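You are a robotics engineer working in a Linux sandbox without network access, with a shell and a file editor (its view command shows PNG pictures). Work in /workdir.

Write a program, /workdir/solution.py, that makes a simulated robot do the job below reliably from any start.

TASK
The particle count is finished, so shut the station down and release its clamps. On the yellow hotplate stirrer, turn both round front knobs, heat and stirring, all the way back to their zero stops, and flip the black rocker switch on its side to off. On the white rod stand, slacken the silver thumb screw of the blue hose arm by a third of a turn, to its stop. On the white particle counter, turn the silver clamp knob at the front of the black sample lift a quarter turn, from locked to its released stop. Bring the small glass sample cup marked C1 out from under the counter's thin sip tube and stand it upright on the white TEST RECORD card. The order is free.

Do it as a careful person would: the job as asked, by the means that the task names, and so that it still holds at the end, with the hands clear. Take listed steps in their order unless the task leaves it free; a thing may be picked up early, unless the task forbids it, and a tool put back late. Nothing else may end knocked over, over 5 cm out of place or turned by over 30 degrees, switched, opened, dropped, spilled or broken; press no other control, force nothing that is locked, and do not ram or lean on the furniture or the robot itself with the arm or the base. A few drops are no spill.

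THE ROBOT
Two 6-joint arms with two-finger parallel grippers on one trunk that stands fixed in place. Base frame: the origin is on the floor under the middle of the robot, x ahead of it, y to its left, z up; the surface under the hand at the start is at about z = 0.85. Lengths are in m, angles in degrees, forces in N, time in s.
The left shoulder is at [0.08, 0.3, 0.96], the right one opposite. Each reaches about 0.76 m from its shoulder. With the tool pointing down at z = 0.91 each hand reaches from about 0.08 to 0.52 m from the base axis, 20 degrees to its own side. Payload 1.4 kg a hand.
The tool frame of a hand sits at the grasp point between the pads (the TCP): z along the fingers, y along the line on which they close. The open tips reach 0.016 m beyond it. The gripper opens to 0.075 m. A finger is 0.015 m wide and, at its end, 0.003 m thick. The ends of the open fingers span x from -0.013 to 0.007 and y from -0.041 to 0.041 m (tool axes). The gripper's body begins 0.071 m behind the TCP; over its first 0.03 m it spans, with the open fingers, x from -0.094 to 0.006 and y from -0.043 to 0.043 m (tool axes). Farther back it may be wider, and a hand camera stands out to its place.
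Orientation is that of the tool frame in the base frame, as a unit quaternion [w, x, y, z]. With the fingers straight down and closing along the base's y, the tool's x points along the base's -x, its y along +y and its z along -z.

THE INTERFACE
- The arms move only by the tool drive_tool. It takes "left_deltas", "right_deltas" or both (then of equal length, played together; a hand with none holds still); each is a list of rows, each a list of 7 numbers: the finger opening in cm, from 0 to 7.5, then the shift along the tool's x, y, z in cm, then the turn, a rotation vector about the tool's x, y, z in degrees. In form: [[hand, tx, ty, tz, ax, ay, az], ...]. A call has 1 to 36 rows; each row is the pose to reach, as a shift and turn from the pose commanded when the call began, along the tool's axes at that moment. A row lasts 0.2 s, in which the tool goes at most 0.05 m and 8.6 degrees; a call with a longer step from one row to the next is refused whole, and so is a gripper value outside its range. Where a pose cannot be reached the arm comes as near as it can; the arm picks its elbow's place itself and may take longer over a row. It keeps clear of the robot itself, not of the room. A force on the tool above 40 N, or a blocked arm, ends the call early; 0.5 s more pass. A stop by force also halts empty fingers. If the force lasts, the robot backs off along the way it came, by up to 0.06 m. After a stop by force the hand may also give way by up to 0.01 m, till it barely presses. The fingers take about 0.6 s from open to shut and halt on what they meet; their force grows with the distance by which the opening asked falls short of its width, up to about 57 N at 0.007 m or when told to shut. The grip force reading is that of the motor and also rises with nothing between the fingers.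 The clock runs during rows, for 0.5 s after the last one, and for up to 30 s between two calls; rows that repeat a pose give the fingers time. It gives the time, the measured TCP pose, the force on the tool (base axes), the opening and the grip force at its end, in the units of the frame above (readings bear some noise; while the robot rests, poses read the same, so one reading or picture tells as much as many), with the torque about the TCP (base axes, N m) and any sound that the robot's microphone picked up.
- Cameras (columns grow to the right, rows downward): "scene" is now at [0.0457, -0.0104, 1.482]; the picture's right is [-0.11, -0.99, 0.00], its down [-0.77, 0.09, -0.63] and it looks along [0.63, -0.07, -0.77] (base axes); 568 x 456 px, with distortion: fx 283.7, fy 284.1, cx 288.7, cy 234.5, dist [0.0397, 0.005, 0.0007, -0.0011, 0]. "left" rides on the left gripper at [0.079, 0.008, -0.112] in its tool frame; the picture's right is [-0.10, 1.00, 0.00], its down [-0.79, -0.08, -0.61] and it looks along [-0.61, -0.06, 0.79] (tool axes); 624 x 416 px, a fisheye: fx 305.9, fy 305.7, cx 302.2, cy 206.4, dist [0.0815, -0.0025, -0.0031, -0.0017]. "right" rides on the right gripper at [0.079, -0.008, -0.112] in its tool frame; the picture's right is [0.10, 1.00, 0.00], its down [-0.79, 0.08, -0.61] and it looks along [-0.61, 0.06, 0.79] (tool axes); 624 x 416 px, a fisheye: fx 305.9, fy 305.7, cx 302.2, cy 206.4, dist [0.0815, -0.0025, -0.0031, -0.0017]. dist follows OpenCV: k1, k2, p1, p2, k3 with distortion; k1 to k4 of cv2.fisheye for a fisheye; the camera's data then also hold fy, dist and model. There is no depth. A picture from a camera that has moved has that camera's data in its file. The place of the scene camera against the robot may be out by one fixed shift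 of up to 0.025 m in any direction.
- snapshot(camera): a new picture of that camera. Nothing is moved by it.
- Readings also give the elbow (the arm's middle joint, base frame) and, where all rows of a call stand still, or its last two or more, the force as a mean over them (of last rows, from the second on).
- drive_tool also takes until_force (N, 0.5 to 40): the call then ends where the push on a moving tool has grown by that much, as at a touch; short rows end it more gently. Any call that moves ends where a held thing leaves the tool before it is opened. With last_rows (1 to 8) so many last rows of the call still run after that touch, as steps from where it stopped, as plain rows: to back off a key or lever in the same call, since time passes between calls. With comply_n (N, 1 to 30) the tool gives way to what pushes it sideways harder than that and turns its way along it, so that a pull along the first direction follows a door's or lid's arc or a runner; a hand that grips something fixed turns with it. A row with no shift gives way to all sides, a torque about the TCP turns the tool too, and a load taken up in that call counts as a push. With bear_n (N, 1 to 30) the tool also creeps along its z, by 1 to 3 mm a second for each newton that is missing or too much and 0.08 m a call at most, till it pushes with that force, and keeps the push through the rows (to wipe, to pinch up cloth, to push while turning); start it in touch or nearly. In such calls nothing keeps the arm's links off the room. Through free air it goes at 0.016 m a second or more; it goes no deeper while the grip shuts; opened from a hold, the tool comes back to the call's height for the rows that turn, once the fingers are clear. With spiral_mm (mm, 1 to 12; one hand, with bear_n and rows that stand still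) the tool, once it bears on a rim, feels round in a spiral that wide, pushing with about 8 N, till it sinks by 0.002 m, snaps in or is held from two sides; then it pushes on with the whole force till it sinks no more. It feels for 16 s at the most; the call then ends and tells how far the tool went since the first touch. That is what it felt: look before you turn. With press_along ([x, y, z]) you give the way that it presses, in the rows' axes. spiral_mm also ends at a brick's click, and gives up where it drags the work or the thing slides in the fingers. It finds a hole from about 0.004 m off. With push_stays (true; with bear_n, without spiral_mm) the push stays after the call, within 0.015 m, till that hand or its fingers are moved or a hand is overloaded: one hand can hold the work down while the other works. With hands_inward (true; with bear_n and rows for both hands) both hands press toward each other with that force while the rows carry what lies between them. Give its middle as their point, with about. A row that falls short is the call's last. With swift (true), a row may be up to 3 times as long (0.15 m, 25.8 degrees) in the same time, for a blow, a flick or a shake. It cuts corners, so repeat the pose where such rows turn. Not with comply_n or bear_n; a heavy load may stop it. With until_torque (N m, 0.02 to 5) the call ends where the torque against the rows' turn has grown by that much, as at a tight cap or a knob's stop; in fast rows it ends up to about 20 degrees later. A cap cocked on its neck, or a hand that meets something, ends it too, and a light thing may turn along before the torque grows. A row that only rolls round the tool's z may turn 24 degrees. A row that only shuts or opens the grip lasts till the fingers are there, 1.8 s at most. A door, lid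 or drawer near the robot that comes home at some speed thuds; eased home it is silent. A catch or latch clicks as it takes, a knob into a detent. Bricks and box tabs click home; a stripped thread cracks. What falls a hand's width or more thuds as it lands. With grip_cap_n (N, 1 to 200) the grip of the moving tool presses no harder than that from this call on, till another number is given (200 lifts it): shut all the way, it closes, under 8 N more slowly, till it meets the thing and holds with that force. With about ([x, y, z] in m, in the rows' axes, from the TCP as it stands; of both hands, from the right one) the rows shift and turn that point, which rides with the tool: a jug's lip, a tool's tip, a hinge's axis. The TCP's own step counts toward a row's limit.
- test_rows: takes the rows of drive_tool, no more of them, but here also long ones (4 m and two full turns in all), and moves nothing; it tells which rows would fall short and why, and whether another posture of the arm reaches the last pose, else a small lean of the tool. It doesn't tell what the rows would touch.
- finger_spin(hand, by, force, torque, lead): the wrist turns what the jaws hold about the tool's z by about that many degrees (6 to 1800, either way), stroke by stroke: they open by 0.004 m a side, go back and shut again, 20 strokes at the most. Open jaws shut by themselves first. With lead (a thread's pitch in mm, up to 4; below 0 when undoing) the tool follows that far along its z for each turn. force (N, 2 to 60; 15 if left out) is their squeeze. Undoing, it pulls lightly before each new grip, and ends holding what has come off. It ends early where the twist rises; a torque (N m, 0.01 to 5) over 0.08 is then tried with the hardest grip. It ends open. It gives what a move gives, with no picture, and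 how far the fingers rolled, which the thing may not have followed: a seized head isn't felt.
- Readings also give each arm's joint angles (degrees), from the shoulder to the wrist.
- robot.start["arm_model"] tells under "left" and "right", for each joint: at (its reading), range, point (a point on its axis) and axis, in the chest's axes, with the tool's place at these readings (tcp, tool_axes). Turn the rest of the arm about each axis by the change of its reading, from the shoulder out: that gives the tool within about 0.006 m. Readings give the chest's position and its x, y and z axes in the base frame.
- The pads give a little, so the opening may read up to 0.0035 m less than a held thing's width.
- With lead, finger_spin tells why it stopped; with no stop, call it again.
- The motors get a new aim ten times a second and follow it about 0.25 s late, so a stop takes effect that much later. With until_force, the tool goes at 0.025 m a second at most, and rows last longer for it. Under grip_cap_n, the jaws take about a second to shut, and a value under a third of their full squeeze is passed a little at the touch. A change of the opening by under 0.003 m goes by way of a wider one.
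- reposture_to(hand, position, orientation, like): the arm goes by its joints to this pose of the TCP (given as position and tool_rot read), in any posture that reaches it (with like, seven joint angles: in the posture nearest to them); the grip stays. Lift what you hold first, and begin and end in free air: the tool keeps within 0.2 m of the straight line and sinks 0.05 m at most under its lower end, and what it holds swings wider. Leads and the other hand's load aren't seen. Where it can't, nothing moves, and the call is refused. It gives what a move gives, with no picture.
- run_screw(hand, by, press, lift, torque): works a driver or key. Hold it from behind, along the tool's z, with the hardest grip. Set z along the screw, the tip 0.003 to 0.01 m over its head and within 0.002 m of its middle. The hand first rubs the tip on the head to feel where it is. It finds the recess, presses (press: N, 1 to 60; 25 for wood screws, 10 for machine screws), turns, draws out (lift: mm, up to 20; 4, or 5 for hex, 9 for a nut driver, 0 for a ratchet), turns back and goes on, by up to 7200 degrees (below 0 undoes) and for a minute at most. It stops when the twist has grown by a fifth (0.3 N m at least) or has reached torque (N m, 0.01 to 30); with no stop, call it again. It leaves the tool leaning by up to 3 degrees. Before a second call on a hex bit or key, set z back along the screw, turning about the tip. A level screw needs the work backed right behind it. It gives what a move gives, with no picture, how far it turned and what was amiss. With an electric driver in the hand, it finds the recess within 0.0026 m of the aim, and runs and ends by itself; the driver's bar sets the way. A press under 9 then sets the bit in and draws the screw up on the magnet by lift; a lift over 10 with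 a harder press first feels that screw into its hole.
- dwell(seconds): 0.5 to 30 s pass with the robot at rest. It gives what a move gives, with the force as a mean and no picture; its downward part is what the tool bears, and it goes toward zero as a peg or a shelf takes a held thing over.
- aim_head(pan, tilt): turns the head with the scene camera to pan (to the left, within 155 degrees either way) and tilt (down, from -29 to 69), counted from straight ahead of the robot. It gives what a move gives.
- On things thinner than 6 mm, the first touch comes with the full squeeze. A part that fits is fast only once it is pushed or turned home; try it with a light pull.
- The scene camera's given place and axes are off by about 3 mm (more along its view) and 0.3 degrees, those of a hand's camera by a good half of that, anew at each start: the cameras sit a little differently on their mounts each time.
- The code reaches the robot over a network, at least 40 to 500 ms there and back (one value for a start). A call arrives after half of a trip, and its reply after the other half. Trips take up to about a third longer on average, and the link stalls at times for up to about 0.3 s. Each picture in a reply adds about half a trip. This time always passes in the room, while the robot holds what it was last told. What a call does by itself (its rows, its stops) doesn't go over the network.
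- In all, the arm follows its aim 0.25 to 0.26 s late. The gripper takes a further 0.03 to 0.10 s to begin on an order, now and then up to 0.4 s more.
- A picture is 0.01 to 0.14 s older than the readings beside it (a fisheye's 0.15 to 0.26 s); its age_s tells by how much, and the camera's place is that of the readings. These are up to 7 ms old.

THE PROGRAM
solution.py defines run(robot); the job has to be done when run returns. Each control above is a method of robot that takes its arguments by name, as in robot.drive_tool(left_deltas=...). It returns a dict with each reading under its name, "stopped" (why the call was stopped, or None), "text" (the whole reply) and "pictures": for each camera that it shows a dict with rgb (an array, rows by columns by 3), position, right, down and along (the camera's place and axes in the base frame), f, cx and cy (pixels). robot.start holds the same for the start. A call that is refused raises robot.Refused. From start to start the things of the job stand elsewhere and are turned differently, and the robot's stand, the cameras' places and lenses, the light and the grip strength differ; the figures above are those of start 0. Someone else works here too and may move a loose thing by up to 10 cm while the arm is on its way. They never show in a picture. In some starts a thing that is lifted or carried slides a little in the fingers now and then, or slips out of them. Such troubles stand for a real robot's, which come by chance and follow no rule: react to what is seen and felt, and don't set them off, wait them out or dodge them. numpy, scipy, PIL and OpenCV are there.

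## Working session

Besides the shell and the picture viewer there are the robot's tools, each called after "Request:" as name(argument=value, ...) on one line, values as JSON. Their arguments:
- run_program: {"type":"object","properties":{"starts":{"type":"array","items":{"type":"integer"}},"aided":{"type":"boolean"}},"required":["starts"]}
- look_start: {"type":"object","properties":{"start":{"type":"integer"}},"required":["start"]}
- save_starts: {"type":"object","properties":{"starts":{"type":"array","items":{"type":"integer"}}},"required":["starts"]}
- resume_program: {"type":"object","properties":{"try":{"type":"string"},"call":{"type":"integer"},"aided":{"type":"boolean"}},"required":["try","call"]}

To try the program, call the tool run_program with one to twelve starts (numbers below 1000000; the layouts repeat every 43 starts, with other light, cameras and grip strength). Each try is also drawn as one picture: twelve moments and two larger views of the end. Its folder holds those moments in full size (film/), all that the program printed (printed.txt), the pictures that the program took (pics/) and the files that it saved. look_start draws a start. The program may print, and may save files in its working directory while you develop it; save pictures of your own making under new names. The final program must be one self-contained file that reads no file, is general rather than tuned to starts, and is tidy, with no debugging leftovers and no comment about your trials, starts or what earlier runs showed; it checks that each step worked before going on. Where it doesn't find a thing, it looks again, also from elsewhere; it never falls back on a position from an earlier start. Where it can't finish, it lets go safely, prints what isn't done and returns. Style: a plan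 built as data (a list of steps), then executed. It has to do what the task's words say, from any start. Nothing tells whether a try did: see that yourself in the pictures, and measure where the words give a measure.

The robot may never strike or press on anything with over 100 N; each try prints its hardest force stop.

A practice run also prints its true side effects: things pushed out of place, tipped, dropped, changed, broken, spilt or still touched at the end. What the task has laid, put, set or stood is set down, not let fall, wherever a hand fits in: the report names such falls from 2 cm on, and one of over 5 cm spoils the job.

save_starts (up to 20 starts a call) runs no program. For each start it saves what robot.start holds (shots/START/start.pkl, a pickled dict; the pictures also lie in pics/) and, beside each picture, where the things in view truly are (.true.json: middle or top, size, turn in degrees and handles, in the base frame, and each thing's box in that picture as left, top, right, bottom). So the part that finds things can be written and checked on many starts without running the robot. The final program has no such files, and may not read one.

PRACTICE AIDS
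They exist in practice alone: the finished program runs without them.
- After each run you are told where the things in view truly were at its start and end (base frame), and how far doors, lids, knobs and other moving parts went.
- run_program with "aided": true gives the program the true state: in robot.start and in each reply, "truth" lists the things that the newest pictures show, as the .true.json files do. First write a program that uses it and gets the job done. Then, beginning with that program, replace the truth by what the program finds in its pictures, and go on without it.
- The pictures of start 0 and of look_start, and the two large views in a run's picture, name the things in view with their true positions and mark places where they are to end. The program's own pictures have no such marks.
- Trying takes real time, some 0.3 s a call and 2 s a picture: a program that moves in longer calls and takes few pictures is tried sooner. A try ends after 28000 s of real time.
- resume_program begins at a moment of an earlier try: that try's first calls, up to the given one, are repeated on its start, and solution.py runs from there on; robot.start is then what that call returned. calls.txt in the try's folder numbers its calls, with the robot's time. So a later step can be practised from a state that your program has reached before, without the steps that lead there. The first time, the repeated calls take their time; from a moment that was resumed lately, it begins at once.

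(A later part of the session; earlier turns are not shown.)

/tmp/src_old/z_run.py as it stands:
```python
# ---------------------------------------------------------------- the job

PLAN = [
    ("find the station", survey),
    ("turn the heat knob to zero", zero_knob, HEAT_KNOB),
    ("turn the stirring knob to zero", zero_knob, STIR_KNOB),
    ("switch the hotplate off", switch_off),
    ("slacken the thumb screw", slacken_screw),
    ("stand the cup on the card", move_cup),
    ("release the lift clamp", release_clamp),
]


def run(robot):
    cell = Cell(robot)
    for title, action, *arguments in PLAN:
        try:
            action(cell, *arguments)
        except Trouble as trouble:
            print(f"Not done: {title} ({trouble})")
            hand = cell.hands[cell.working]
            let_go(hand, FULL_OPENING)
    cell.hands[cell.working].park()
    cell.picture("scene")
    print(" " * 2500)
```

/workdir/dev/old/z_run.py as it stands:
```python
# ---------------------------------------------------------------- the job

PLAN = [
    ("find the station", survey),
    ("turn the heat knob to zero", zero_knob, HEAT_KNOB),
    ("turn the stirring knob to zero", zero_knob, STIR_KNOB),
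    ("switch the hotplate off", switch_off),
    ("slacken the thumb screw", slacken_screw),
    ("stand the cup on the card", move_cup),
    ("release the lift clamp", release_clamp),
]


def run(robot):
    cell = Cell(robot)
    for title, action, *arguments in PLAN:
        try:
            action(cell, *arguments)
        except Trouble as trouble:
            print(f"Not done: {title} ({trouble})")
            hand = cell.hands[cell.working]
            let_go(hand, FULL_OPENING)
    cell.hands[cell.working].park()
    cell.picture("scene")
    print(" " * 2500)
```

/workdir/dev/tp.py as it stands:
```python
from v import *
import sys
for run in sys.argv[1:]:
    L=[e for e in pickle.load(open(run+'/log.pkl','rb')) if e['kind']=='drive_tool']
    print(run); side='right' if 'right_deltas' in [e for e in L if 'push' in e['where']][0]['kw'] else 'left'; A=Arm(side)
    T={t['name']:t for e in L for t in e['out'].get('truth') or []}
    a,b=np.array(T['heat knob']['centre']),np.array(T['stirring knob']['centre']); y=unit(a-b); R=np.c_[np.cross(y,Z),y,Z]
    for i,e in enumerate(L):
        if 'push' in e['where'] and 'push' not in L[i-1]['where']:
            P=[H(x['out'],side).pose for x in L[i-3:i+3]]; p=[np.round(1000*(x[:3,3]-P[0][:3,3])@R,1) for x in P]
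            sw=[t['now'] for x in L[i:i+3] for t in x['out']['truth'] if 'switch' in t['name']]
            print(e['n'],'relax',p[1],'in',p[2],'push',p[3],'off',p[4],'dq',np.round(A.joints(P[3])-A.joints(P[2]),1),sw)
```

```bash
cd /workdir && ls src dev | head -120 && wc -l src/*.py && python dev/tp.py runs/029_start275
```

```text
dev:
aid_vision.py
aid_wrap.py
ba.py
c1.py
c2.py
cam.py
cmd_.py
ct.pkl
ct_T.pkl
ds.py
e1.py
e2.py
e3.py
f1.py
f10.py
f11.py
f12.py
f2.py
f3.py
f4.py
f5.py
f6.py
f7.py
f8.py
f9.py
feas.py
fin.py
fr.py
fr2.py
fr3.py
fr4.py
fric.py
g1.py
g2.py
g3.py
g4.py
g5.py
hp.pkl
hp_T.pkl
keep_solution.py
kp.py
lg.sh
lib0.py
lp.py
m_ct.py
m_hp.py
m_st.py
mk.sh
mkaid.sh
mont.py
old
p1.py
p2.py
p3.py
p4.py
pba.py
pk.py
pk2.py
plantest.py
pt.py
seg.sh
sm.py
spy.py
st.pkl
st_T.pkl
summ.py
sw.py
t1.py
t10.py
t2.py
t3.py
t4.py
t5.py
t6.py
t7.py
t8.py
t9.py
tp.py
tr.py
v.py
x1.py
x2.py
x3.py
x4.py
x5.py

src:
a_geom.py
b_arm.py
c_things.py
d1_fit.py
d2_models.py
d3_belief.py
d4_read.py
e_hand.py
f_plans.py
g_cell.py
h_steps.py
z_run.py
   99 src/a_geom.py
  129 src/b_arm.py
   87 src/c_things.py
  290 src/d1_fit.py
  129 src/d2_models.py
  131 src/d3_belief.py
   69 src/d4_read.py
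  218 src/e_hand.py
  240 src/f_plans.py
  132 src/g_cell.py
  270 src/h_steps.py
   43 src/z_run.py
 1837 total
runs/029_start275
61 relax [ 0.3  1.3 -0.1] in [ -2.1 -13.7  -0.5] push [ -0.3 -17.9  -0.3] off [  0.3 -16.9   0.6] dq [-0.6  0.1 -0.3 -0.2 -0.8 -0.3] [-13.0, -13.0, -13.0]
67 relax [-0.3 -0.3 -0.2] in [ -2.7 -13.1  -1.9] push [ -1.2 -18.7  -0.5] off [ -0.6 -16.7  -1.1] dq [-0.7 -0.1 -0.1 -0.1 -1.1 -0.2] [-13.0, -13.0, -13.0]
73 relax [-0.5 -0.9  0.8] in [ -2.5 -13.3   0.7] push [ -0.5 -20.2   2.7] off [ -0.2 -19.4   4.6] dq [-0.8 -0.  -0.3 -0.1 -1.  -0.3] [-13.0, -13.0, -8.3]
79 relax [ 0.1 -1.4  0.2] in [ -1.6 -13.5   0.3] push [ -1.3 -24.5   3.7] off [ -0.1 -22.5   4.6] dq [-1.1 -0.  -0.2 -0.5 -0.2 -0.3] [-9.3, -9.3, -9.3]
```

```bash
cd /workdir && cat src/h_steps.py src/z_run.py
```

```text
# ---------------------------------------------------------------- finding the devices

def survey(cell):
    """Get the arms out of the way and find the three devices with the head camera."""
    belief = cell.belief
    for hand in cell.hands:
        rise = BENCH_Z + 0.115 - hand.pose[2, 3]
        if rise > 0:
            hand.glide(shift(0, 0, rise) @ hand.aim, step=0.025)
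    for picture in cell.overviews():
        for name in [name for name in LANDMARKS if name not in belief.origin]:
            if any(belief.search(picture, name, guesses, standing(0.012, 4))
                   for guesses in landmark_guesses(picture, name)):
                belief.blur(belief.part[name], standing(0.007, 1.2))
        missing = [name for name in LANDMARKS if name not in belief.origin]
        if not missing:
            return
    raise Trouble(f"not found: {', '.join(missing)}")


def reach(cell, hand, name, offset, opening):
    """Bring the open hand to `offset` on a thing, which is measured twice more on the way in."""
    planned = cell.pose(name) @ offset
    planned_strain = strain(hand.arm.joints(planned))

    def measured():
        cell.measure(hand, name)
        target = cell.pose(name) @ offset
        if (np.linalg.norm(target[:3, 3] - planned[:3, 3]) > 0.012
                or strain(hand.arm.joints(target)) > planned_strain + 8):
            raise Trouble(f"the {name} is not where it was")
        return target

    hand.grip = opening
    hand.go_to(drawn_back(planned, FAR))
    hand.settle(drawn_back(measured(), NEAR), tolerance=0.004)
    target = measured()
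    hand.settle(drawn_back(target, 0.7 * NEAR), tolerance=0.002)
    hand.settle(target, step=0.008)


# ---------------------------------------------------------------- turning dials

MOST_STROKES = 6
OVERTURN, LONGEST_STROKE = 15.0, 150.0
STOP_LAG = 1.3


def turn_dial(cell, dial, wanted, sink=0.0):
    """Grip a dial and turn it anticlockwise, then lower it if it is to sink.

    Returns how far the fingers turned and whether they felt a stop.
    """
    stroke = cell.prepared(dial.device, plan_stroke, dial, np.clip(wanted, 25, LONGEST_STROKE), sink)
    hand, opening = stroke.hand, dial.width + 2 * FINGER_GAP
    reach(cell, hand, dial.device, dial.frame @ stroke.grasp, opening)
    axis = cell.pose(dial.device) @ dial.frame
    held = inverse(hand.pose) @ axis
    try:
        hand.squeeze(dial.squeeze)
        if not hand.holds(dial.width):
            raise Trouble(f"the fingers missed the {dial.name}")
        start = hand.pose
        angles = np.minimum(np.arange(5, stroke.degrees + 10, 5), stroke.degrees)
        poses = axis @ turn(Z, -angles) @ inverse(axis) @ hand.aim
        hand.move(hand.arm.joints(poses))
        turned = -rotvec(hand.pose @ inverse(start)) @ axis[:3, 2]
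        if sink:
            hand.lower_until_it_rests(axis[2, 3] - sink + hand.pose[2, 3] - (hand.pose @ held)[2, 3])
        return turned, stroke.degrees - turned > STOP_LAG
    finally:
        if sink:
            cell.belief.lower(dial.device, axis[2, 3] - (hand.pose @ held)[2, 3], sink / 3)
        hand.let_go(opening)


def zero_knob(cell, dial):
    def pointer(picture):
        return pointer_angle(picture, cell.pose("hotplate"), dial)

    left = cell.inspect("hotplate", pointer)
    for _ in range(MOST_STROKES):
        turned, at_stop = turn_dial(cell, dial, left + OVERTURN)
        driven_home = at_stop or turned > left + OVERTURN / 2
        left = cell.inspect("hotplate", pointer)
        if driven_home and left < 5:
            return
    raise Trouble(f"it still stands at {left:.0f} degrees")


def slacken_screw(cell):
    """Turn the thumb screw to its stop. The hose arm is loose then, and is let down gently."""
    for _ in range(MOST_STROKES):
        still_up = cell.pose("stand")[2, 3] > BENCH_Z - HOSE_ARM_DROP / 2
        turned, at_stop = turn_dial(cell, THUMB_SCREW, THUMB_SCREW.travel + OVERTURN - cell.screw_turned,
                                    sink=HOSE_ARM_DROP * still_up)
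        cell.screw_turned += turned
        cell.inspect("stand")
        if cell.screw_turned > THUMB_SCREW.travel + (-8 if at_stop else 2 * OVERTURN):
            return
    raise Trouble("its stop is not reached")


def release_clamp(cell):
    belief, travel = cell.belief, CLAMP_KNOB.travel

    def lobes(picture):
        angle = star_angle(picture, cell.pose("counter"), belief.star_turned)
        return angle - 72 * (angle > travel + 8)

    for _ in range(MOST_STROKES):
        turned, at_stop = turn_dial(cell, CLAMP_KNOB, travel + OVERTURN - belief.star_turned)
        driven_home = at_stop or belief.star_turned + turned > travel + OVERTURN / 2
        belief.star_turned = min(belief.star_turned + turned, travel)
        belief.star_turned = cell.inspect("counter", lobes)
        if driven_home and belief.star_turned > travel - 4:
            return
    raise Trouble(f"it stands at {belief.star_turned:.0f} degrees")


# ---------------------------------------------------------------- the switch

# Only a short stretch of the rocker tips it right over, so its rear half is tapped at several
# places, from front to back. The push (in the hotplate's axes) goes inward and to the rear.
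TAPS = np.array([-0.008, -0.0045, -0.001, 0.002])
TAP_FORCE = np.array([3.5, -4.5, 0.0])


def tap(hand, hotplate, touch):
    """Swing in to `touch` and push there; tells whether the fingertips kept their height."""
    hand.settle(swing(hand.arm, hotplate, PRESS_GAP) @ touch, step=0.008)
    hand.relax()
    ready = hand.target
    try:
        hand.move(joint_line(ready, hand.arm.joints(swing(hand.arm, hotplate, -PRESS_GAP) @ hand.aim), 0.3))
        return abs(hand.push(hotplate[:3, :3] @ TAP_FORCE)[2, 3] - touch[2, 3]) < 0.005
    finally:
        hand.move(joint_line(hand.target, ready, 0.6))


def press_switch(cell, taps):
    """Press the rocker with the shut fingertips; a tap that slips off is given again."""
    press = cell.prepared("hotplate", plan_press)
    hand = press.hand

    def place(offset):
        return cell.pose("hotplate") @ shift(offset) @ press.touch

    hand.grip = 0.0
    hand.go_to(place(SWITCH_STANDOFF))
    cell.belief.observe(cell.picture(hand), "hotplate")
    try:
        hand.settle(place(0.4 * SWITCH_STANDOFF + PRESS_GAP * Y), tolerance=0.004)
        for along in taps:
            any(tap(hand, cell.pose("hotplate"), place(along * X)) for _ in range(2))
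    finally:
        hand.glide(place(SWITCH_STANDOFF))


def switch_off(cell):
    for farther in (0, 0.004):
        press_switch(cell, TAPS + farther)
        if not cell.inspect("hotplate", lambda picture: displays_lit(picture, cell.pose("hotplate"))):
            return
    raise Trouble("the displays are still lit")


# ---------------------------------------------------------------- the cup

CUP_SQUEEZE = 14
MOST_HAULS = 6
# Places in front of the devices, in the counter's frame, about which the card is looked for.
CARD_SPOTS = [(-0.14, 0.28), (-0.14, 0.14), (-0.14, 0.42), (-0.14, 0.0), (-0.1, 0.56)]


def find_card(cell):
    """Measure the card where it was last, or else look for it along the bench."""
    if "card" in cell.belief.origin:
        with suppress(Trouble):
            return cell.inspect("card")
    for x, y in CARD_SPOTS:
        cell.belief.put("card", cell.pose("counter") @ shift(x, y, 0), CARD_SPREAD)
        with suppress(Trouble):
            return cell.inspect("card")
    del cell.belief.origin["card"]
    raise Trouble("the card is not found")


def find_cup(cell):
    """Measure the cup where it was last, on the lift's platform, or wherever the head sees it."""
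    def cup_nearby(picture):
        if not cell.makes_out(picture, "cup"):
            raise Trouble("the cup is not in view")

    if "cup" in cell.belief.origin:
        with suppress(Trouble):
            return cell.inspect("cup")
    with suppress(Trouble):
        return cell.inspect("counter", cup_nearby)
    for picture in cell.overviews():
        spots = cell.cup_spots(carry(cell.pose("counter"), (-0.1, 0.2, 0)), 0.3)
        if cell.belief.search(picture, "cup", spots, CUP_SPREAD):
            with suppress(Trouble):
                return cell.inspect("cup")
    raise Trouble("the cup is not found")


def carry_cup(cell, hand, grasp, goal):
    """Carry the held cup until it hangs just over `goal`; returns its pose when set down there."""
    _, way = plan_way(cell, hand, hand.pose @ inverse(grasp), grasp, goal)
    if not way:
        raise Trouble("there is no clear way for the cup")
    for pose in way[:-1]:
        hand.settle(pose @ grasp, step=0.012, tolerance=0.002)
        if not hand.holds(2 * CUP_RADIUS):
            raise Trouble("the cup has left the fingers")
    return way[-1]


def haul_cup(cell, haul):
    """Grip the cup, carry it low to its goal and set it down by feel."""
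    hand = haul.hand
    reach(cell, hand, "cup", haul.grasp, haul.opening)
    grasp = inverse(cell.pose("cup")) @ hand.pose
    try:
        hand.squeeze(CUP_SQUEEZE)
        if not hand.holds(2 * CUP_RADIUS):
            raise Trouble("the fingers missed the cup")
        carry_cup(cell, hand, grasp, haul.goal)
        if haul.to_card and cell.makes_out(cell.picture(hand), "card"):
            if np.linalg.norm(card_middle(cell) - haul.goal) > 0.003:
                carry_cup(cell, hand, grasp, card_middle(cell))
    finally:
        with suppress(Trouble):
            if hand.holds(2 * CUP_RADIUS):
                hand.lower_until_it_rests(haul.goal[2] + hand.pose[2, 3] - (hand.pose @ inverse(grasp))[2, 3])
        cup = hand.pose @ inverse(grasp)
        level = PLATFORM_Z if on_platform(cell, cup) else 0
        cell.belief.put("cup", on_bench(*cup[:2, 3], heading(cell.pose("counter"))) @ shift(0, 0, level),
                        CUP_SPREAD)
        hand.let_go(haul.opening)


def cup_is_on_card(cell):
    cup = cell.pose("cup")
    offset = carry(inverse(cell.pose("card")), cup[:3, 3])[:2]
    return (np.abs(offset) < CARD_HALF - CUP_RADIUS + 0.002).all()


def move_cup(cell):
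    reason = "it is not on the card"
    for hauls in range(MOST_HAULS + 1):
        find_cup(cell)
        find_card(cell)
        if cup_is_on_card(cell):
            return
        if hauls < MOST_HAULS:
            try:
                haul_cup(cell, cell.prepared("counter", plan_haul))
            except Trouble as trouble:
                reason = trouble
    raise Trouble(reason)


def clear_hands(cell):
    for hand in cell.hands:
        hand.grip = FULL_OPENING
        hand.park()


# ---------------------------------------------------------------- the job

@dataclass
class Step:
    """One part of the job. The rest is given up if a vital one fails."""
    title: str
    action: callable
    arguments: tuple = ()
    vital: bool = False


PLAN = [
    Step("find the devices", survey, vital=True),
    Step("turn the heat knob to zero", zero_knob, (HEAT_KNOB,)),
    Step("turn the stirring knob to zero", zero_knob, (STIR_KNOB,)),
    Step("switch the hotplate off", switch_off),
    Step("slacken the thumb screw", slacken_screw),
    Step("stand the cup on the card", move_cup),
    Step("release the lift clamp", release_clamp),
    Step("see that the cup still stands on the card", move_cup),
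    Step("clear the hands", clear_hands),
]
TRIES = 4


def attempt(cell, step):
    """Carry out a step, trying again after trouble; tells whether it is done."""
    for _ in range(TRIES):
        try:
            step.action(cell, *step.arguments)
            return True
        except (Trouble, np.linalg.LinAlgError) as trouble:
            reason = trouble
    print(f"Not done: {step.title} ({reason})")
    return False


def run(robot):
    cell = Cell(robot)
    for index, step in enumerate(PLAN):
        if not attempt(cell, step) and step.vital:
            print("Not begun: " + "; ".join(later.title for later in PLAN[index + 1:]))
            return
```

```bash
cd /workdir && cat src/e_hand.py src/f_plans.py
```

```text
# ---------------------------------------------------------------- moving an arm

FOLDED = np.array([[-30.0, 125.0, 60.0], [-10.0, 100.0, 60.0], [-30.0, 105.0, 30.0]])
ROWS_PER_CALL = 32
MOST_NUDGES = 10
# Degrees by which the joints give way to one N m.
SOFTNESS = np.array([0.7, 0.7, 0.7, 1.4, 5.7, 5.7])


def drag(q):
    """Friction leaves each joint this many degrees behind its command, in the way it last moved.
    The shoulder's grows with the weight that it holds out."""
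    slants = np.radians(np.cumsum(q[..., 1:4], -1) - [0, FOREARM_BEND, 0])
    load = np.maximum(np.sin(slants) @ [0.43, 0.28, 0.13], 0.3)
    return np.array([0.22, 0.15, 0.42, 0.25, 0.2, 0.15]) + load[..., None] * np.eye(6)[1]


def joint_line(start, end, step):
    count = int(np.abs(end - start).max() / step) + 1
    return start + np.linspace(0, 1, count + 1)[:, None] * (end - start)


def find_route(arm, start, end, opening, solids, wanted_gap):
    """Postures between which straight joint moves keep the arm clear; None if there are none."""
    gaps = np.minimum(wanted_gap, arm.clearance([start, end], opening, solids) - 0.003)

    def retreats(q):
        poses = [shift(0, 0, up) @ drawn_back(arm.tool(q), back)
                 for up, back in ((0, 0.06), (0.06, 0), (0.06, 0.08), (0.14, 0.08))]
        found = np.r_[arm.joints(poses), [[q[0], *fold, 0, q[5] * k] for fold in FOLDED for k in (1, 0)]]
        return [q] + list(found[joint_room(found) > 0])

    def clear(a, b):
        line = joint_line(a, b, 3.0)
        from_ends = [np.abs(line - q).max(1) for q in (start, end)]
        need = np.min([gap + 0.0006 * np.maximum(far - 6, 0) for gap, far in zip(gaps, from_ends)], axis=0)
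        return (arm.clearance(line, opening, solids) >= np.minimum(need, wanted_gap)).all()

    outs = [q for q in retreats(start) if clear(start, q)]
    ins = [q for q in retreats(end) if clear(q, end)]
    routes = [np.array([start, a, b, end]) for a in outs for b in ins]
    for route in sorted(routes, key=lambda r: np.linalg.norm(np.diff(r, axis=0), axis=1).sum()):
        if clear(route[1], route[2]):
            return [b for a, b in zip(route, route[1:]) if np.any(a != b)]


class Hand:
    """One arm. Poses are those believed true; postures are joint angles as the motors have them.

    `target` is the posture in which the arm is expected to rest under the present command.
    """

    def __init__(self, cell, side):
        self.cell, self.side = cell, side
        self.motors = Arm(side)
        self.target = self.joints
        self.way = np.zeros(6)
        self.grip = FULL_OPENING
        self.has_seen = set()

    def read(self, name):
        return self.cell.reading[f"{self.side}_{name}"]

    @property
    def arm(self):
        return self.cell.belief.arm(self.side)

    @property
    def reported(self):
        w, x, y, z = self.read("tool_rot")
        return shift(self.read("position")) @ turn(Rotation.from_quat([x, y, z, w]).as_rotvec(degrees=True))

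    @property
    def joints(self):
        return self.motors.joints(self.reported)

    @property
    def pose(self):
        return self.arm.tool(self.joints)

    @property
    def aim(self):
        return self.arm.tool(self.target)

    @property
    def lag(self):
        """Where the tool is, seen from where it is aimed (base axes)."""
        return self.pose[:3, 3] - self.aim[:3, 3]

    @property
    def levers(self):
        """How far the tool goes for one degree of each joint."""
        return (self.arm.tool(self.joints + 0.01 * np.eye(6)) - self.pose)[:, :3, 3] / 0.01

    def holds(self, width):
        return abs(self.read("opening") - width) < 0.006

    def command(self, postures, **options):
        """One call that takes the motors' command from the first posture through the others."""
        poses = self.motors.tool(postures)
        steps = inverse(poses[0]) @ poses[1:]
        rows = np.c_[np.full(len(steps), 100 * self.grip), 100 * steps[:, :3, 3], rotvec(steps)]
        self.cell.call("drive_tool", **{f"{self.side}_deltas": rows.tolist()}, **options)
        if self.cell.reading["stopped"]:
            self.target, self.way = self.joints, np.zeros(6)
            raise Trouble(f"the {self.side} arm stopped: {self.cell.reading['stopped']}")

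    def move(self, postures, **options):
        """Drive through postures, leading each joint by its friction."""
        for first in range(0, len(postures), ROWS_PER_CALL):
            q = np.array([self.target, *postures[first:first + ROWS_PER_CALL]])
            ways = [self.way]
            for step in np.diff(q, axis=0):
                ways.append(np.clip(ways[-1] + step / 0.12, -1, 1))
            self.command(q + drag(q) * ways, **options)
            self.target, self.way = q[-1], ways[-1]

    def glide(self, T, step=0.015):
        postures = self.arm.joints([*between(self.aim, T, step), T])
        if joint_room(postures[-1]) < -2:
            raise Trouble(f"the {self.side} arm does not reach so far")
        self.move(postures)

    def trim(self, point, tolerance):
        """Nudge the tool to a point. The nudges are damped, since joints that work against
        each other at full stretch would throw it up or down by their friction."""
        tolerance *= max(60 / self.joints[2], 1)
        for count in range(MOST_NUDGES):
            q = self.target = self.joints
            levers, miss = self.levers, point - self.pose[:3, 3]
            nudge = levers @ np.linalg.solve(levers.T @ levers + 0.004 ** 2 * np.eye(3), miss)
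            if np.linalg.norm(nudge @ levers) < tolerance * (1 + count / MOST_NUDGES):
                break
            self.command(q + np.outer([0, 0.5, 1], nudge))
            self.way = np.clip(self.way + (q + nudge - self.joints) / drag(q), -1, 1)
            self.target = self.joints
        if np.linalg.norm(point - self.pose[:3, 3]) > tolerance + 0.005:
            raise Trouble(f"the {self.side} arm does not get to its place")

    def settle(self, T, step=0.015, tolerance=0.0014):
        """Go to T in free air, and take out what the soft joints leave over."""
        self.target = self.joints
        self.glide(T, step)
        self.trim(T[:3, 3], tolerance)

    def travel(self, end):
        """Go to a posture round everything that is known; by a wide berth until the hand's
        camera has shown where the hand truly is."""
        q = self.target = self.joints
        for gap in (0.03, 0.015) if self.has_seen else (0.06, 0.04):
            route = find_route(self.arm, q, end, self.grip, self.cell.solids(), gap)
            if route is not None:
                break
        else:
            raise Trouble(f"there is no clear way for the {self.side} arm")
        postures = []
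        for stop in route:
            line = joint_line(q, stop, 0.5)
            steps = inverse(self.motors.tool(line[:-1])) @ self.motors.tool(line[1:])
            rows = np.cumsum(np.maximum(np.linalg.norm(steps[:, :3, 3], axis=1) / 0.028,
                                        np.linalg.norm(rotvec(steps), axis=1) / 5.3))
            marks = np.linspace(0, rows[-1], int(rows[-1]) + 2)[1:-1]
            postures += [*line[1:][np.searchsorted(rows, marks)], stop, stop]
            q = stop
        self.move(postures)
        self.target = self.joints

    def go_to(self, T):
        self.travel(self.arm.joints(T))

    def park(self, outward=25.0):
        posture = np.array([outward if self.side == "left" else -outward, -48, 128, 50, 0, 0])
        if np.abs(self.joints - posture).max() > 5:
            self.travel(posture)

    def squeeze(self, force):
        self.grip = 0.0
        self.move([self.target] * 6, grip_cap_n=force)

    def push(self, force):
        """Push for a moment on what the tool touches (force in base axes); returns its pose meanwhile."""
        before, self.target = self.target, self.target + SOFTNESS * np.degrees(self.levers @ force)
        self.command(np.linspace(before, self.target, 9) + drag(before) * self.way)
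        pose = self.pose
        self.relax()
        return pose

    def lower_until_it_rests(self, expected_z, step=0.003):
        """Lower what the hand holds until it stops following; the tool should be at about
        `expected_z` then."""
        while self.aim[2, 3] > expected_z - 0.03:
            before = self.pose[2, 3]
            self.glide(shift(0, 0, -step) @ self.aim)
            stalled = before - self.pose[2, 3] < 0.4 * step
            if stalled and (self.pose[2, 3] < expected_z + 0.003 or self.lag[2] > 0.006):
                return
        raise Trouble("what the hand holds finds no rest")

    def relax(self):
        """Bring the command to where the arm is, so that it strains neither way."""
        with suppress(Trouble):
            self.command(np.linspace(self.target + drag(self.target) * self.way, self.joints, 5))
        self.target, self.way = self.joints, np.zeros(6)

    def let_go(self, widest):
        """Take the load off the arm, open the fingers and draw straight back."""
        self.relax()
        self.grip = min(widest, self.read("opening") + 0.024)
        for _ in range(4):
            with suppress(Trouble):
                self.move([self.target] * 3)
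            if self.read("opening") > self.grip - 0.004:
                break
        self.target = self.joints
        postures = self.arm.joints(between(self.aim, drawn_back(self.aim, 0.07), 0.012))
        self.move(postures[np.minimum.accumulate(joint_room(postures)) > -2])


# ---------------------------------------------------------------- choosing grasps

FINGER_GAP = 0.011
BRUSH = 0.002
NEAR, FAR = 0.03, 0.08


def strain(q):
    """The cost of postures near a joint limit, or so stretched that the tool is hard to place."""
    room = joint_room(q)
    cost = 0.6 * np.maximum(12 - room, 0) + 0.03 * np.maximum(55 - q[..., 2], 0) ** 2
    return np.where(room > 0, cost, np.inf)


def tightness(gap, least=0.0):
    """The cost of passing a solid so closely."""
    return np.where(gap > least, 3000 * np.maximum(0.007 - gap, 0), np.inf)


def rate(arm, stages, opening, solids):
    """For moves given by their tool poses at some stages: the worst strain and the least clearance."""
    strains, gaps = np.zeros(len(stages[0])), np.full(len(stages[0]), AMPLE_GAP)
    for poses in stages:
        alive = np.flatnonzero(np.isfinite(strains) & (gaps > -2 * BRUSH))
        if len(alive):
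            q = arm.joints(poses[alive])
            strains[alive] = np.maximum(strains[alive], strain(q))
            q, alive = q[np.isfinite(strains[alive])], alive[np.isfinite(strains[alive])]
        if len(alive):
            gaps[alive] = np.minimum(gaps[alive], arm.clearance(q, opening, solids))
    return strains, gaps


def cost_of(arm, stages, opening, solids, least_gap=0.0):
    strains, gaps = rate(arm, stages, opening, solids)
    return strains + tightness(gaps, least_gap)


def way_in(poses):
    """The stages of a straight way in along the fingers."""
    return [drawn_back(poses, back) for back in (0, NEAR / 2, NEAR, FAR)]


@dataclass
class Stroke:
    """One grip on a dial: the tool's pose in the dial's frame, and how far it can turn."""
    hand: Hand
    grasp: np.ndarray
    degrees: float


def plan_stroke(cell, hands, dial, wanted, sink):
    """The best grip for turning a dial anticlockwise by up to `wanted` degrees and then
    lowering it by `sink`."""
    rolls = np.arange(180, -180, -5)
    grips = [(lean, tilt, short) for lean in dial.leans
             for tilt, short in ((0, 0.007), (0, 0.0105), (7, 0.009), (-7, 0.009))]
    solids = cell.solids(without=dial.name)
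    best, best_cost = None, np.inf
    for hand, (lean, tilt, short) in product(hands, grips):
        style = 0.25 * abs(lean) + abs(tilt) + 1500 * (short - 0.007) + 2 * (hand is not cell.working)
        if style > best_cost:
            continue
        grasps = turn(Z, rolls) @ turn(Y, lean) @ turn(X, tilt) @ shift(0, 0, -short)
        poses = cell.pose(dial.device) @ dial.frame @ grasps
        turning = cost_of(hand.arm, [poses], dial.width, solids)
        if np.isinf(turning).all():
            continue
        entering = leaving = cost_of(hand.arm, way_in(poses), dial.width + 2 * FINGER_GAP, solids)
        if sink:
            leaving = np.maximum(entering, cost_of(hand.arm, way_in(shift(0, 0, -sink) @ poses), 0, []))
        for count in range(int(np.ceil(wanted / 5)), 1, -1):
            costs = np.max([np.roll(turning, -k) for k in range(count + 1)], axis=0)
            costs += np.maximum(entering, np.roll(leaving, -count)) + style + 0.02 * np.abs(rolls - 2.5 * count)
            if 5 * count < wanted:
                costs += 15 + 0.45 * (wanted - 5 * count)
            first = np.argmin(costs)
            if costs[first] < best_cost:
                best, best_cost = Stroke(hand, grasps[first], min(5 * count, wanted)), costs[first]
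    if best is None:
        raise Trouble(f"the {dial.name} is out of reach")
    return best


PRESS_GAP = 0.014
SWITCH_STANDOFF = np.array([-0.055, 0.04, 0.025])


@dataclass
class Press:
    """The tool's pose on the hotplate with the shut fingertips on the switch."""
    hand: Hand
    touch: np.ndarray


def swing(arm, hotplate, distance):
    """The turn of the whole arm about its base that takes the fingers so far out from the switch.
    Unlike a straight move, it keeps their height."""
    lever = np.cross(Z, carry(hotplate, SWITCH_BUTTON) - arm.base[:3, 3]) @ hotplate[:3, 1]
    return arm.base @ turn(Z, np.degrees(distance / lever)) @ inverse(arm.base)


def finger_corners(section):
    """The corners of a section of the shut fingers."""
    z, back, front, thickness = FINGER[section]
    return np.array(list(product((back, front), (-thickness, thickness), [z])))


def plan_press(cell, hands):
    """The best pose for the press. The fingers must slant enough to leave the rocker's
    front half room to come out."""
    pitch, yaw, roll = grid(np.arange(10, 46, 2.5), np.arange(-50, -12, 2.5), np.arange(-100, 21, 20))
    turns = aim(pitch, yaw, roll)
    tip, flank = ((carry(turns, finger_corners(section)) @ ROCKER_FACING).min(1) for section in (0, 3))
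    slant = np.degrees(np.arcsin((flank - tip) / (FINGER[0][0] - FINGER[3][0]) / 1.25))
    inward = unit((-ROCKER_FACING @ turns[:, :3, :3])[:, :2])
    contact = np.c_[np.clip(0.009 * inward, *finger_corners(0)[[0, -1], :2]), np.full(len(turns), TIP_Z)]
    touches = (shift(SWITCH_BUTTON) @ turns @ shift(-contact))[slant > -5]
    style = (0.4 * np.maximum(10 - slant, 0) ** 2 + 0.2 * np.abs(slant - 13)
             + 0.05 * np.hypot(pitch - 25, roll + 100))[slant > -5]
    pose, choices = cell.pose("hotplate"), []
    for hand in hands:
        stages = [T @ touches for T in (shift(-0.012 * Z) @ pose, swing(hand.arm, pose, PRESS_GAP) @ pose,
                                        pose @ shift(SWITCH_STANDOFF))]
        strains, gaps = rate(hand.arm, stages, 0, cell.solids())
        costs = style + strains + tightness(gaps + 0.004, 0.004)
        choices.append((costs.min(), Press(hand, touches[np.argmin(costs)])))
    cost, press = min(choices, key=lambda choice: choice[0])
    if np.isinf(cost):
        raise Trouble("the switch is out of reach")
    return press


LIFT_OFF = 0.002
# The cup goes low, but high enough to clear the card even if it slides down in the fingers.
CARRY_HEIGHT = PLATFORM_Z + LIFT_OFF
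PLATFORM_FRONT = np.array([-0.03, 0.099])


@dataclass
class Haul:
    """A move of the cup: the tool's pose on the cup, and where the cup is to stand."""
    hand: Hand
    grasp: np.ndarray
    opening: float
    goal: np.ndarray
    to_card: bool


def on_platform(cell, cup):
    """Whether the cup stands on the lift's platform, or hangs over it."""
    foot = np.r_[cup[:2, 3], BENCH_Z + PLATFORM_Z / 2]
    return PLATFORM.placed(cell.pose("counter")).distance(foot) < 0


def card_middle(cell):
    return cell.pose("card")[:3, 3] + CARD_THICKNESS * Z


def plan_haul(cell, hands):
    """The best way to take the cup to the card, or first to a spot where it is easier to grip."""
    pitch, yaw, short, height = grid([22, 26, 30, 34, 38, 42, 48, 56, 68], np.arange(-78, 79, 6),
                                     [0.002, 0.007, 0.011], [0.024, 0.02])
    grasps = turn(Z, yaw) @ shift(-short[:, None] * X + height[:, None] * Z) @ aim(pitch)
    style = 0.15 * np.abs(pitch - 48) + 40000 * short ** 2 + 250 * (0.024 - height)
    counter, cup, card = cell.pose("counter"), cell.pose("cup"), card_middle(cell)
    choices = []
    for hand, opening in product(hands, (FULL_OPENING, 0.069, 0.064)):
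        costs = (cost_of(hand.arm, way_in(cup @ grasps), opening, cell.solids(without="cup"), -BRUSH)
                 + style + 100 * (FULL_OPENING - opening) + tightness(opening / 2 - CUP_RADIUS) / 2
                 + 0.05 * np.abs(hand.arm.joints(cup @ grasps)[:, 4]))
        choices += [(costs[k], hand, grasps[k], opening) for k in np.flatnonzero(np.isfinite(costs))]
    choices = sorted(choices, key=lambda choice: choice[0])[:150]
    goals = [(0, card)]
    front = carry(counter, [*PLATFORM_FRONT, PLATFORM_Z])
    if on_platform(cell, cup) and np.linalg.norm(front - cup[:3, 3]) > 0.015:
        goals.append((10, front))
    goals += [(40 + 40 * part, np.r_[(card + part * (cup[:3, 3] - card))[:2], BENCH_Z]) for part in (0.25, 0.5)]
    best, best_cost = None, np.inf
    for detour, goal in goals:
        for cost, hand, grasp, opening in choices:
            if cost + detour > best_cost:
                break
            extra, _ = plan_way(cell, hand, cup, grasp, goal)
            if cost + detour + extra < best_cost:
                best, best_cost = Haul(hand, grasp, opening, goal, goal is card), cost + detour + extra
    if best is None:
        raise Trouble("the cup cannot be taken to the card")
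    return best


def plan_way(cell, hand, cup, grasp, goal):
    """Cost and cup poses of a low, upright carry to `goal`; no poses where there is no way."""
    arm, solids, counter = hand.arm, cell.solids(without="cup"), cell.pose("counter")
    way, end = [shift(0, 0, LIFT_OFF) @ cup], shift(goal - cup[:3, 3]) @ cup
    if on_platform(cell, end):
        way += [shift(0, 0, LIFT_OFF) @ end, end]
        return (0.0, way) if way_is_clear(arm, way, grasp, solids) else (np.inf, [])
    if on_platform(cell, cup):
        out = carry(inverse(counter), cup[:3, 3])[0] + 0.05 + CUP_RADIUS + 0.014
        way.append(shift(-out * counter[:3, 0]) @ way[0])
    else:
        way = [shift(0, 0, BENCH_Z + CARRY_HEIGHT - cup[2, 3]) @ cup]
    twists = np.arange(-120, 121, 10)
    ends = end @ turn(Z, twists)
    costs = 0.05 * np.abs(twists) + cost_of(
        arm, [ends @ grasp, drawn_back(ends @ grasp, 0.06)], FULL_OPENING, solids)
    for k in [k for k in np.argsort(costs)[:3] if np.isfinite(costs[k])]:
        above = shift(0, 0, BENCH_Z + CARRY_HEIGHT - goal[2]) @ ends[k]
        if way_is_clear(arm, way + [above], grasp, solids):
            return costs[k], way + [above, ends[k]]
    return np.inf, []


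def way_is_clear(arm, way, grasp, solids):
    cups = np.concatenate([between(a, b, 0.015) for a, b in zip(way, way[1:])])
    if np.isinf(cost_of(arm, [cups @ grasp], 2 * CUP_RADIUS, solids, -2 * BRUSH)).any():
        return False
    skin = carry(cups, np.r_[ring(CUP_RADIUS, 0.005)[::10], ring(CUP_RADIUS, 0.03)[::10]])
    return all(solid.distance(skin).min() > 0 for solid in solids)


def plan_views(cell, hand, pose, sight):
    """Tool poses from which the hand camera sees a thing well, each with its cost."""
    pitch, yaw, roll, back = grid(
        sight.pitch + np.array([0, 12, -12, 24, -24]), np.arange(-60, 61, 15),
        [0, 25, -25], sight.back + np.array([0, 0.04, 0.08, -0.03]))
    poses = pose @ shift(sight.point) @ aim(pitch, yaw, roll) @ shift(-back[:, None] * Z)
    strains, gap = rate(hand.arm, [poses], FULL_OPENING, cell.solids())
    wanted_gap = 0.04 if hand.has_seen else 0.065
    costs = (0.5 * np.abs(pitch - sight.pitch) + 0.35 * np.abs(yaw) + 0.3 * np.abs(roll) + strains
             + 200 * np.abs(back - sight.back) + 1500 * np.maximum(wanted_gap - gap, 0))
    views = []
    for k in np.argsort(costs):
        if len(views) < 4 and np.isfinite(costs[k]) and gap[k] > 0.65 * wanted_gap and all(
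                np.linalg.norm(rotvec(inverse(T) @ poses[k])) > 20 for _, T in views):
            views.append((costs[k], poses[k]))
    return views
```

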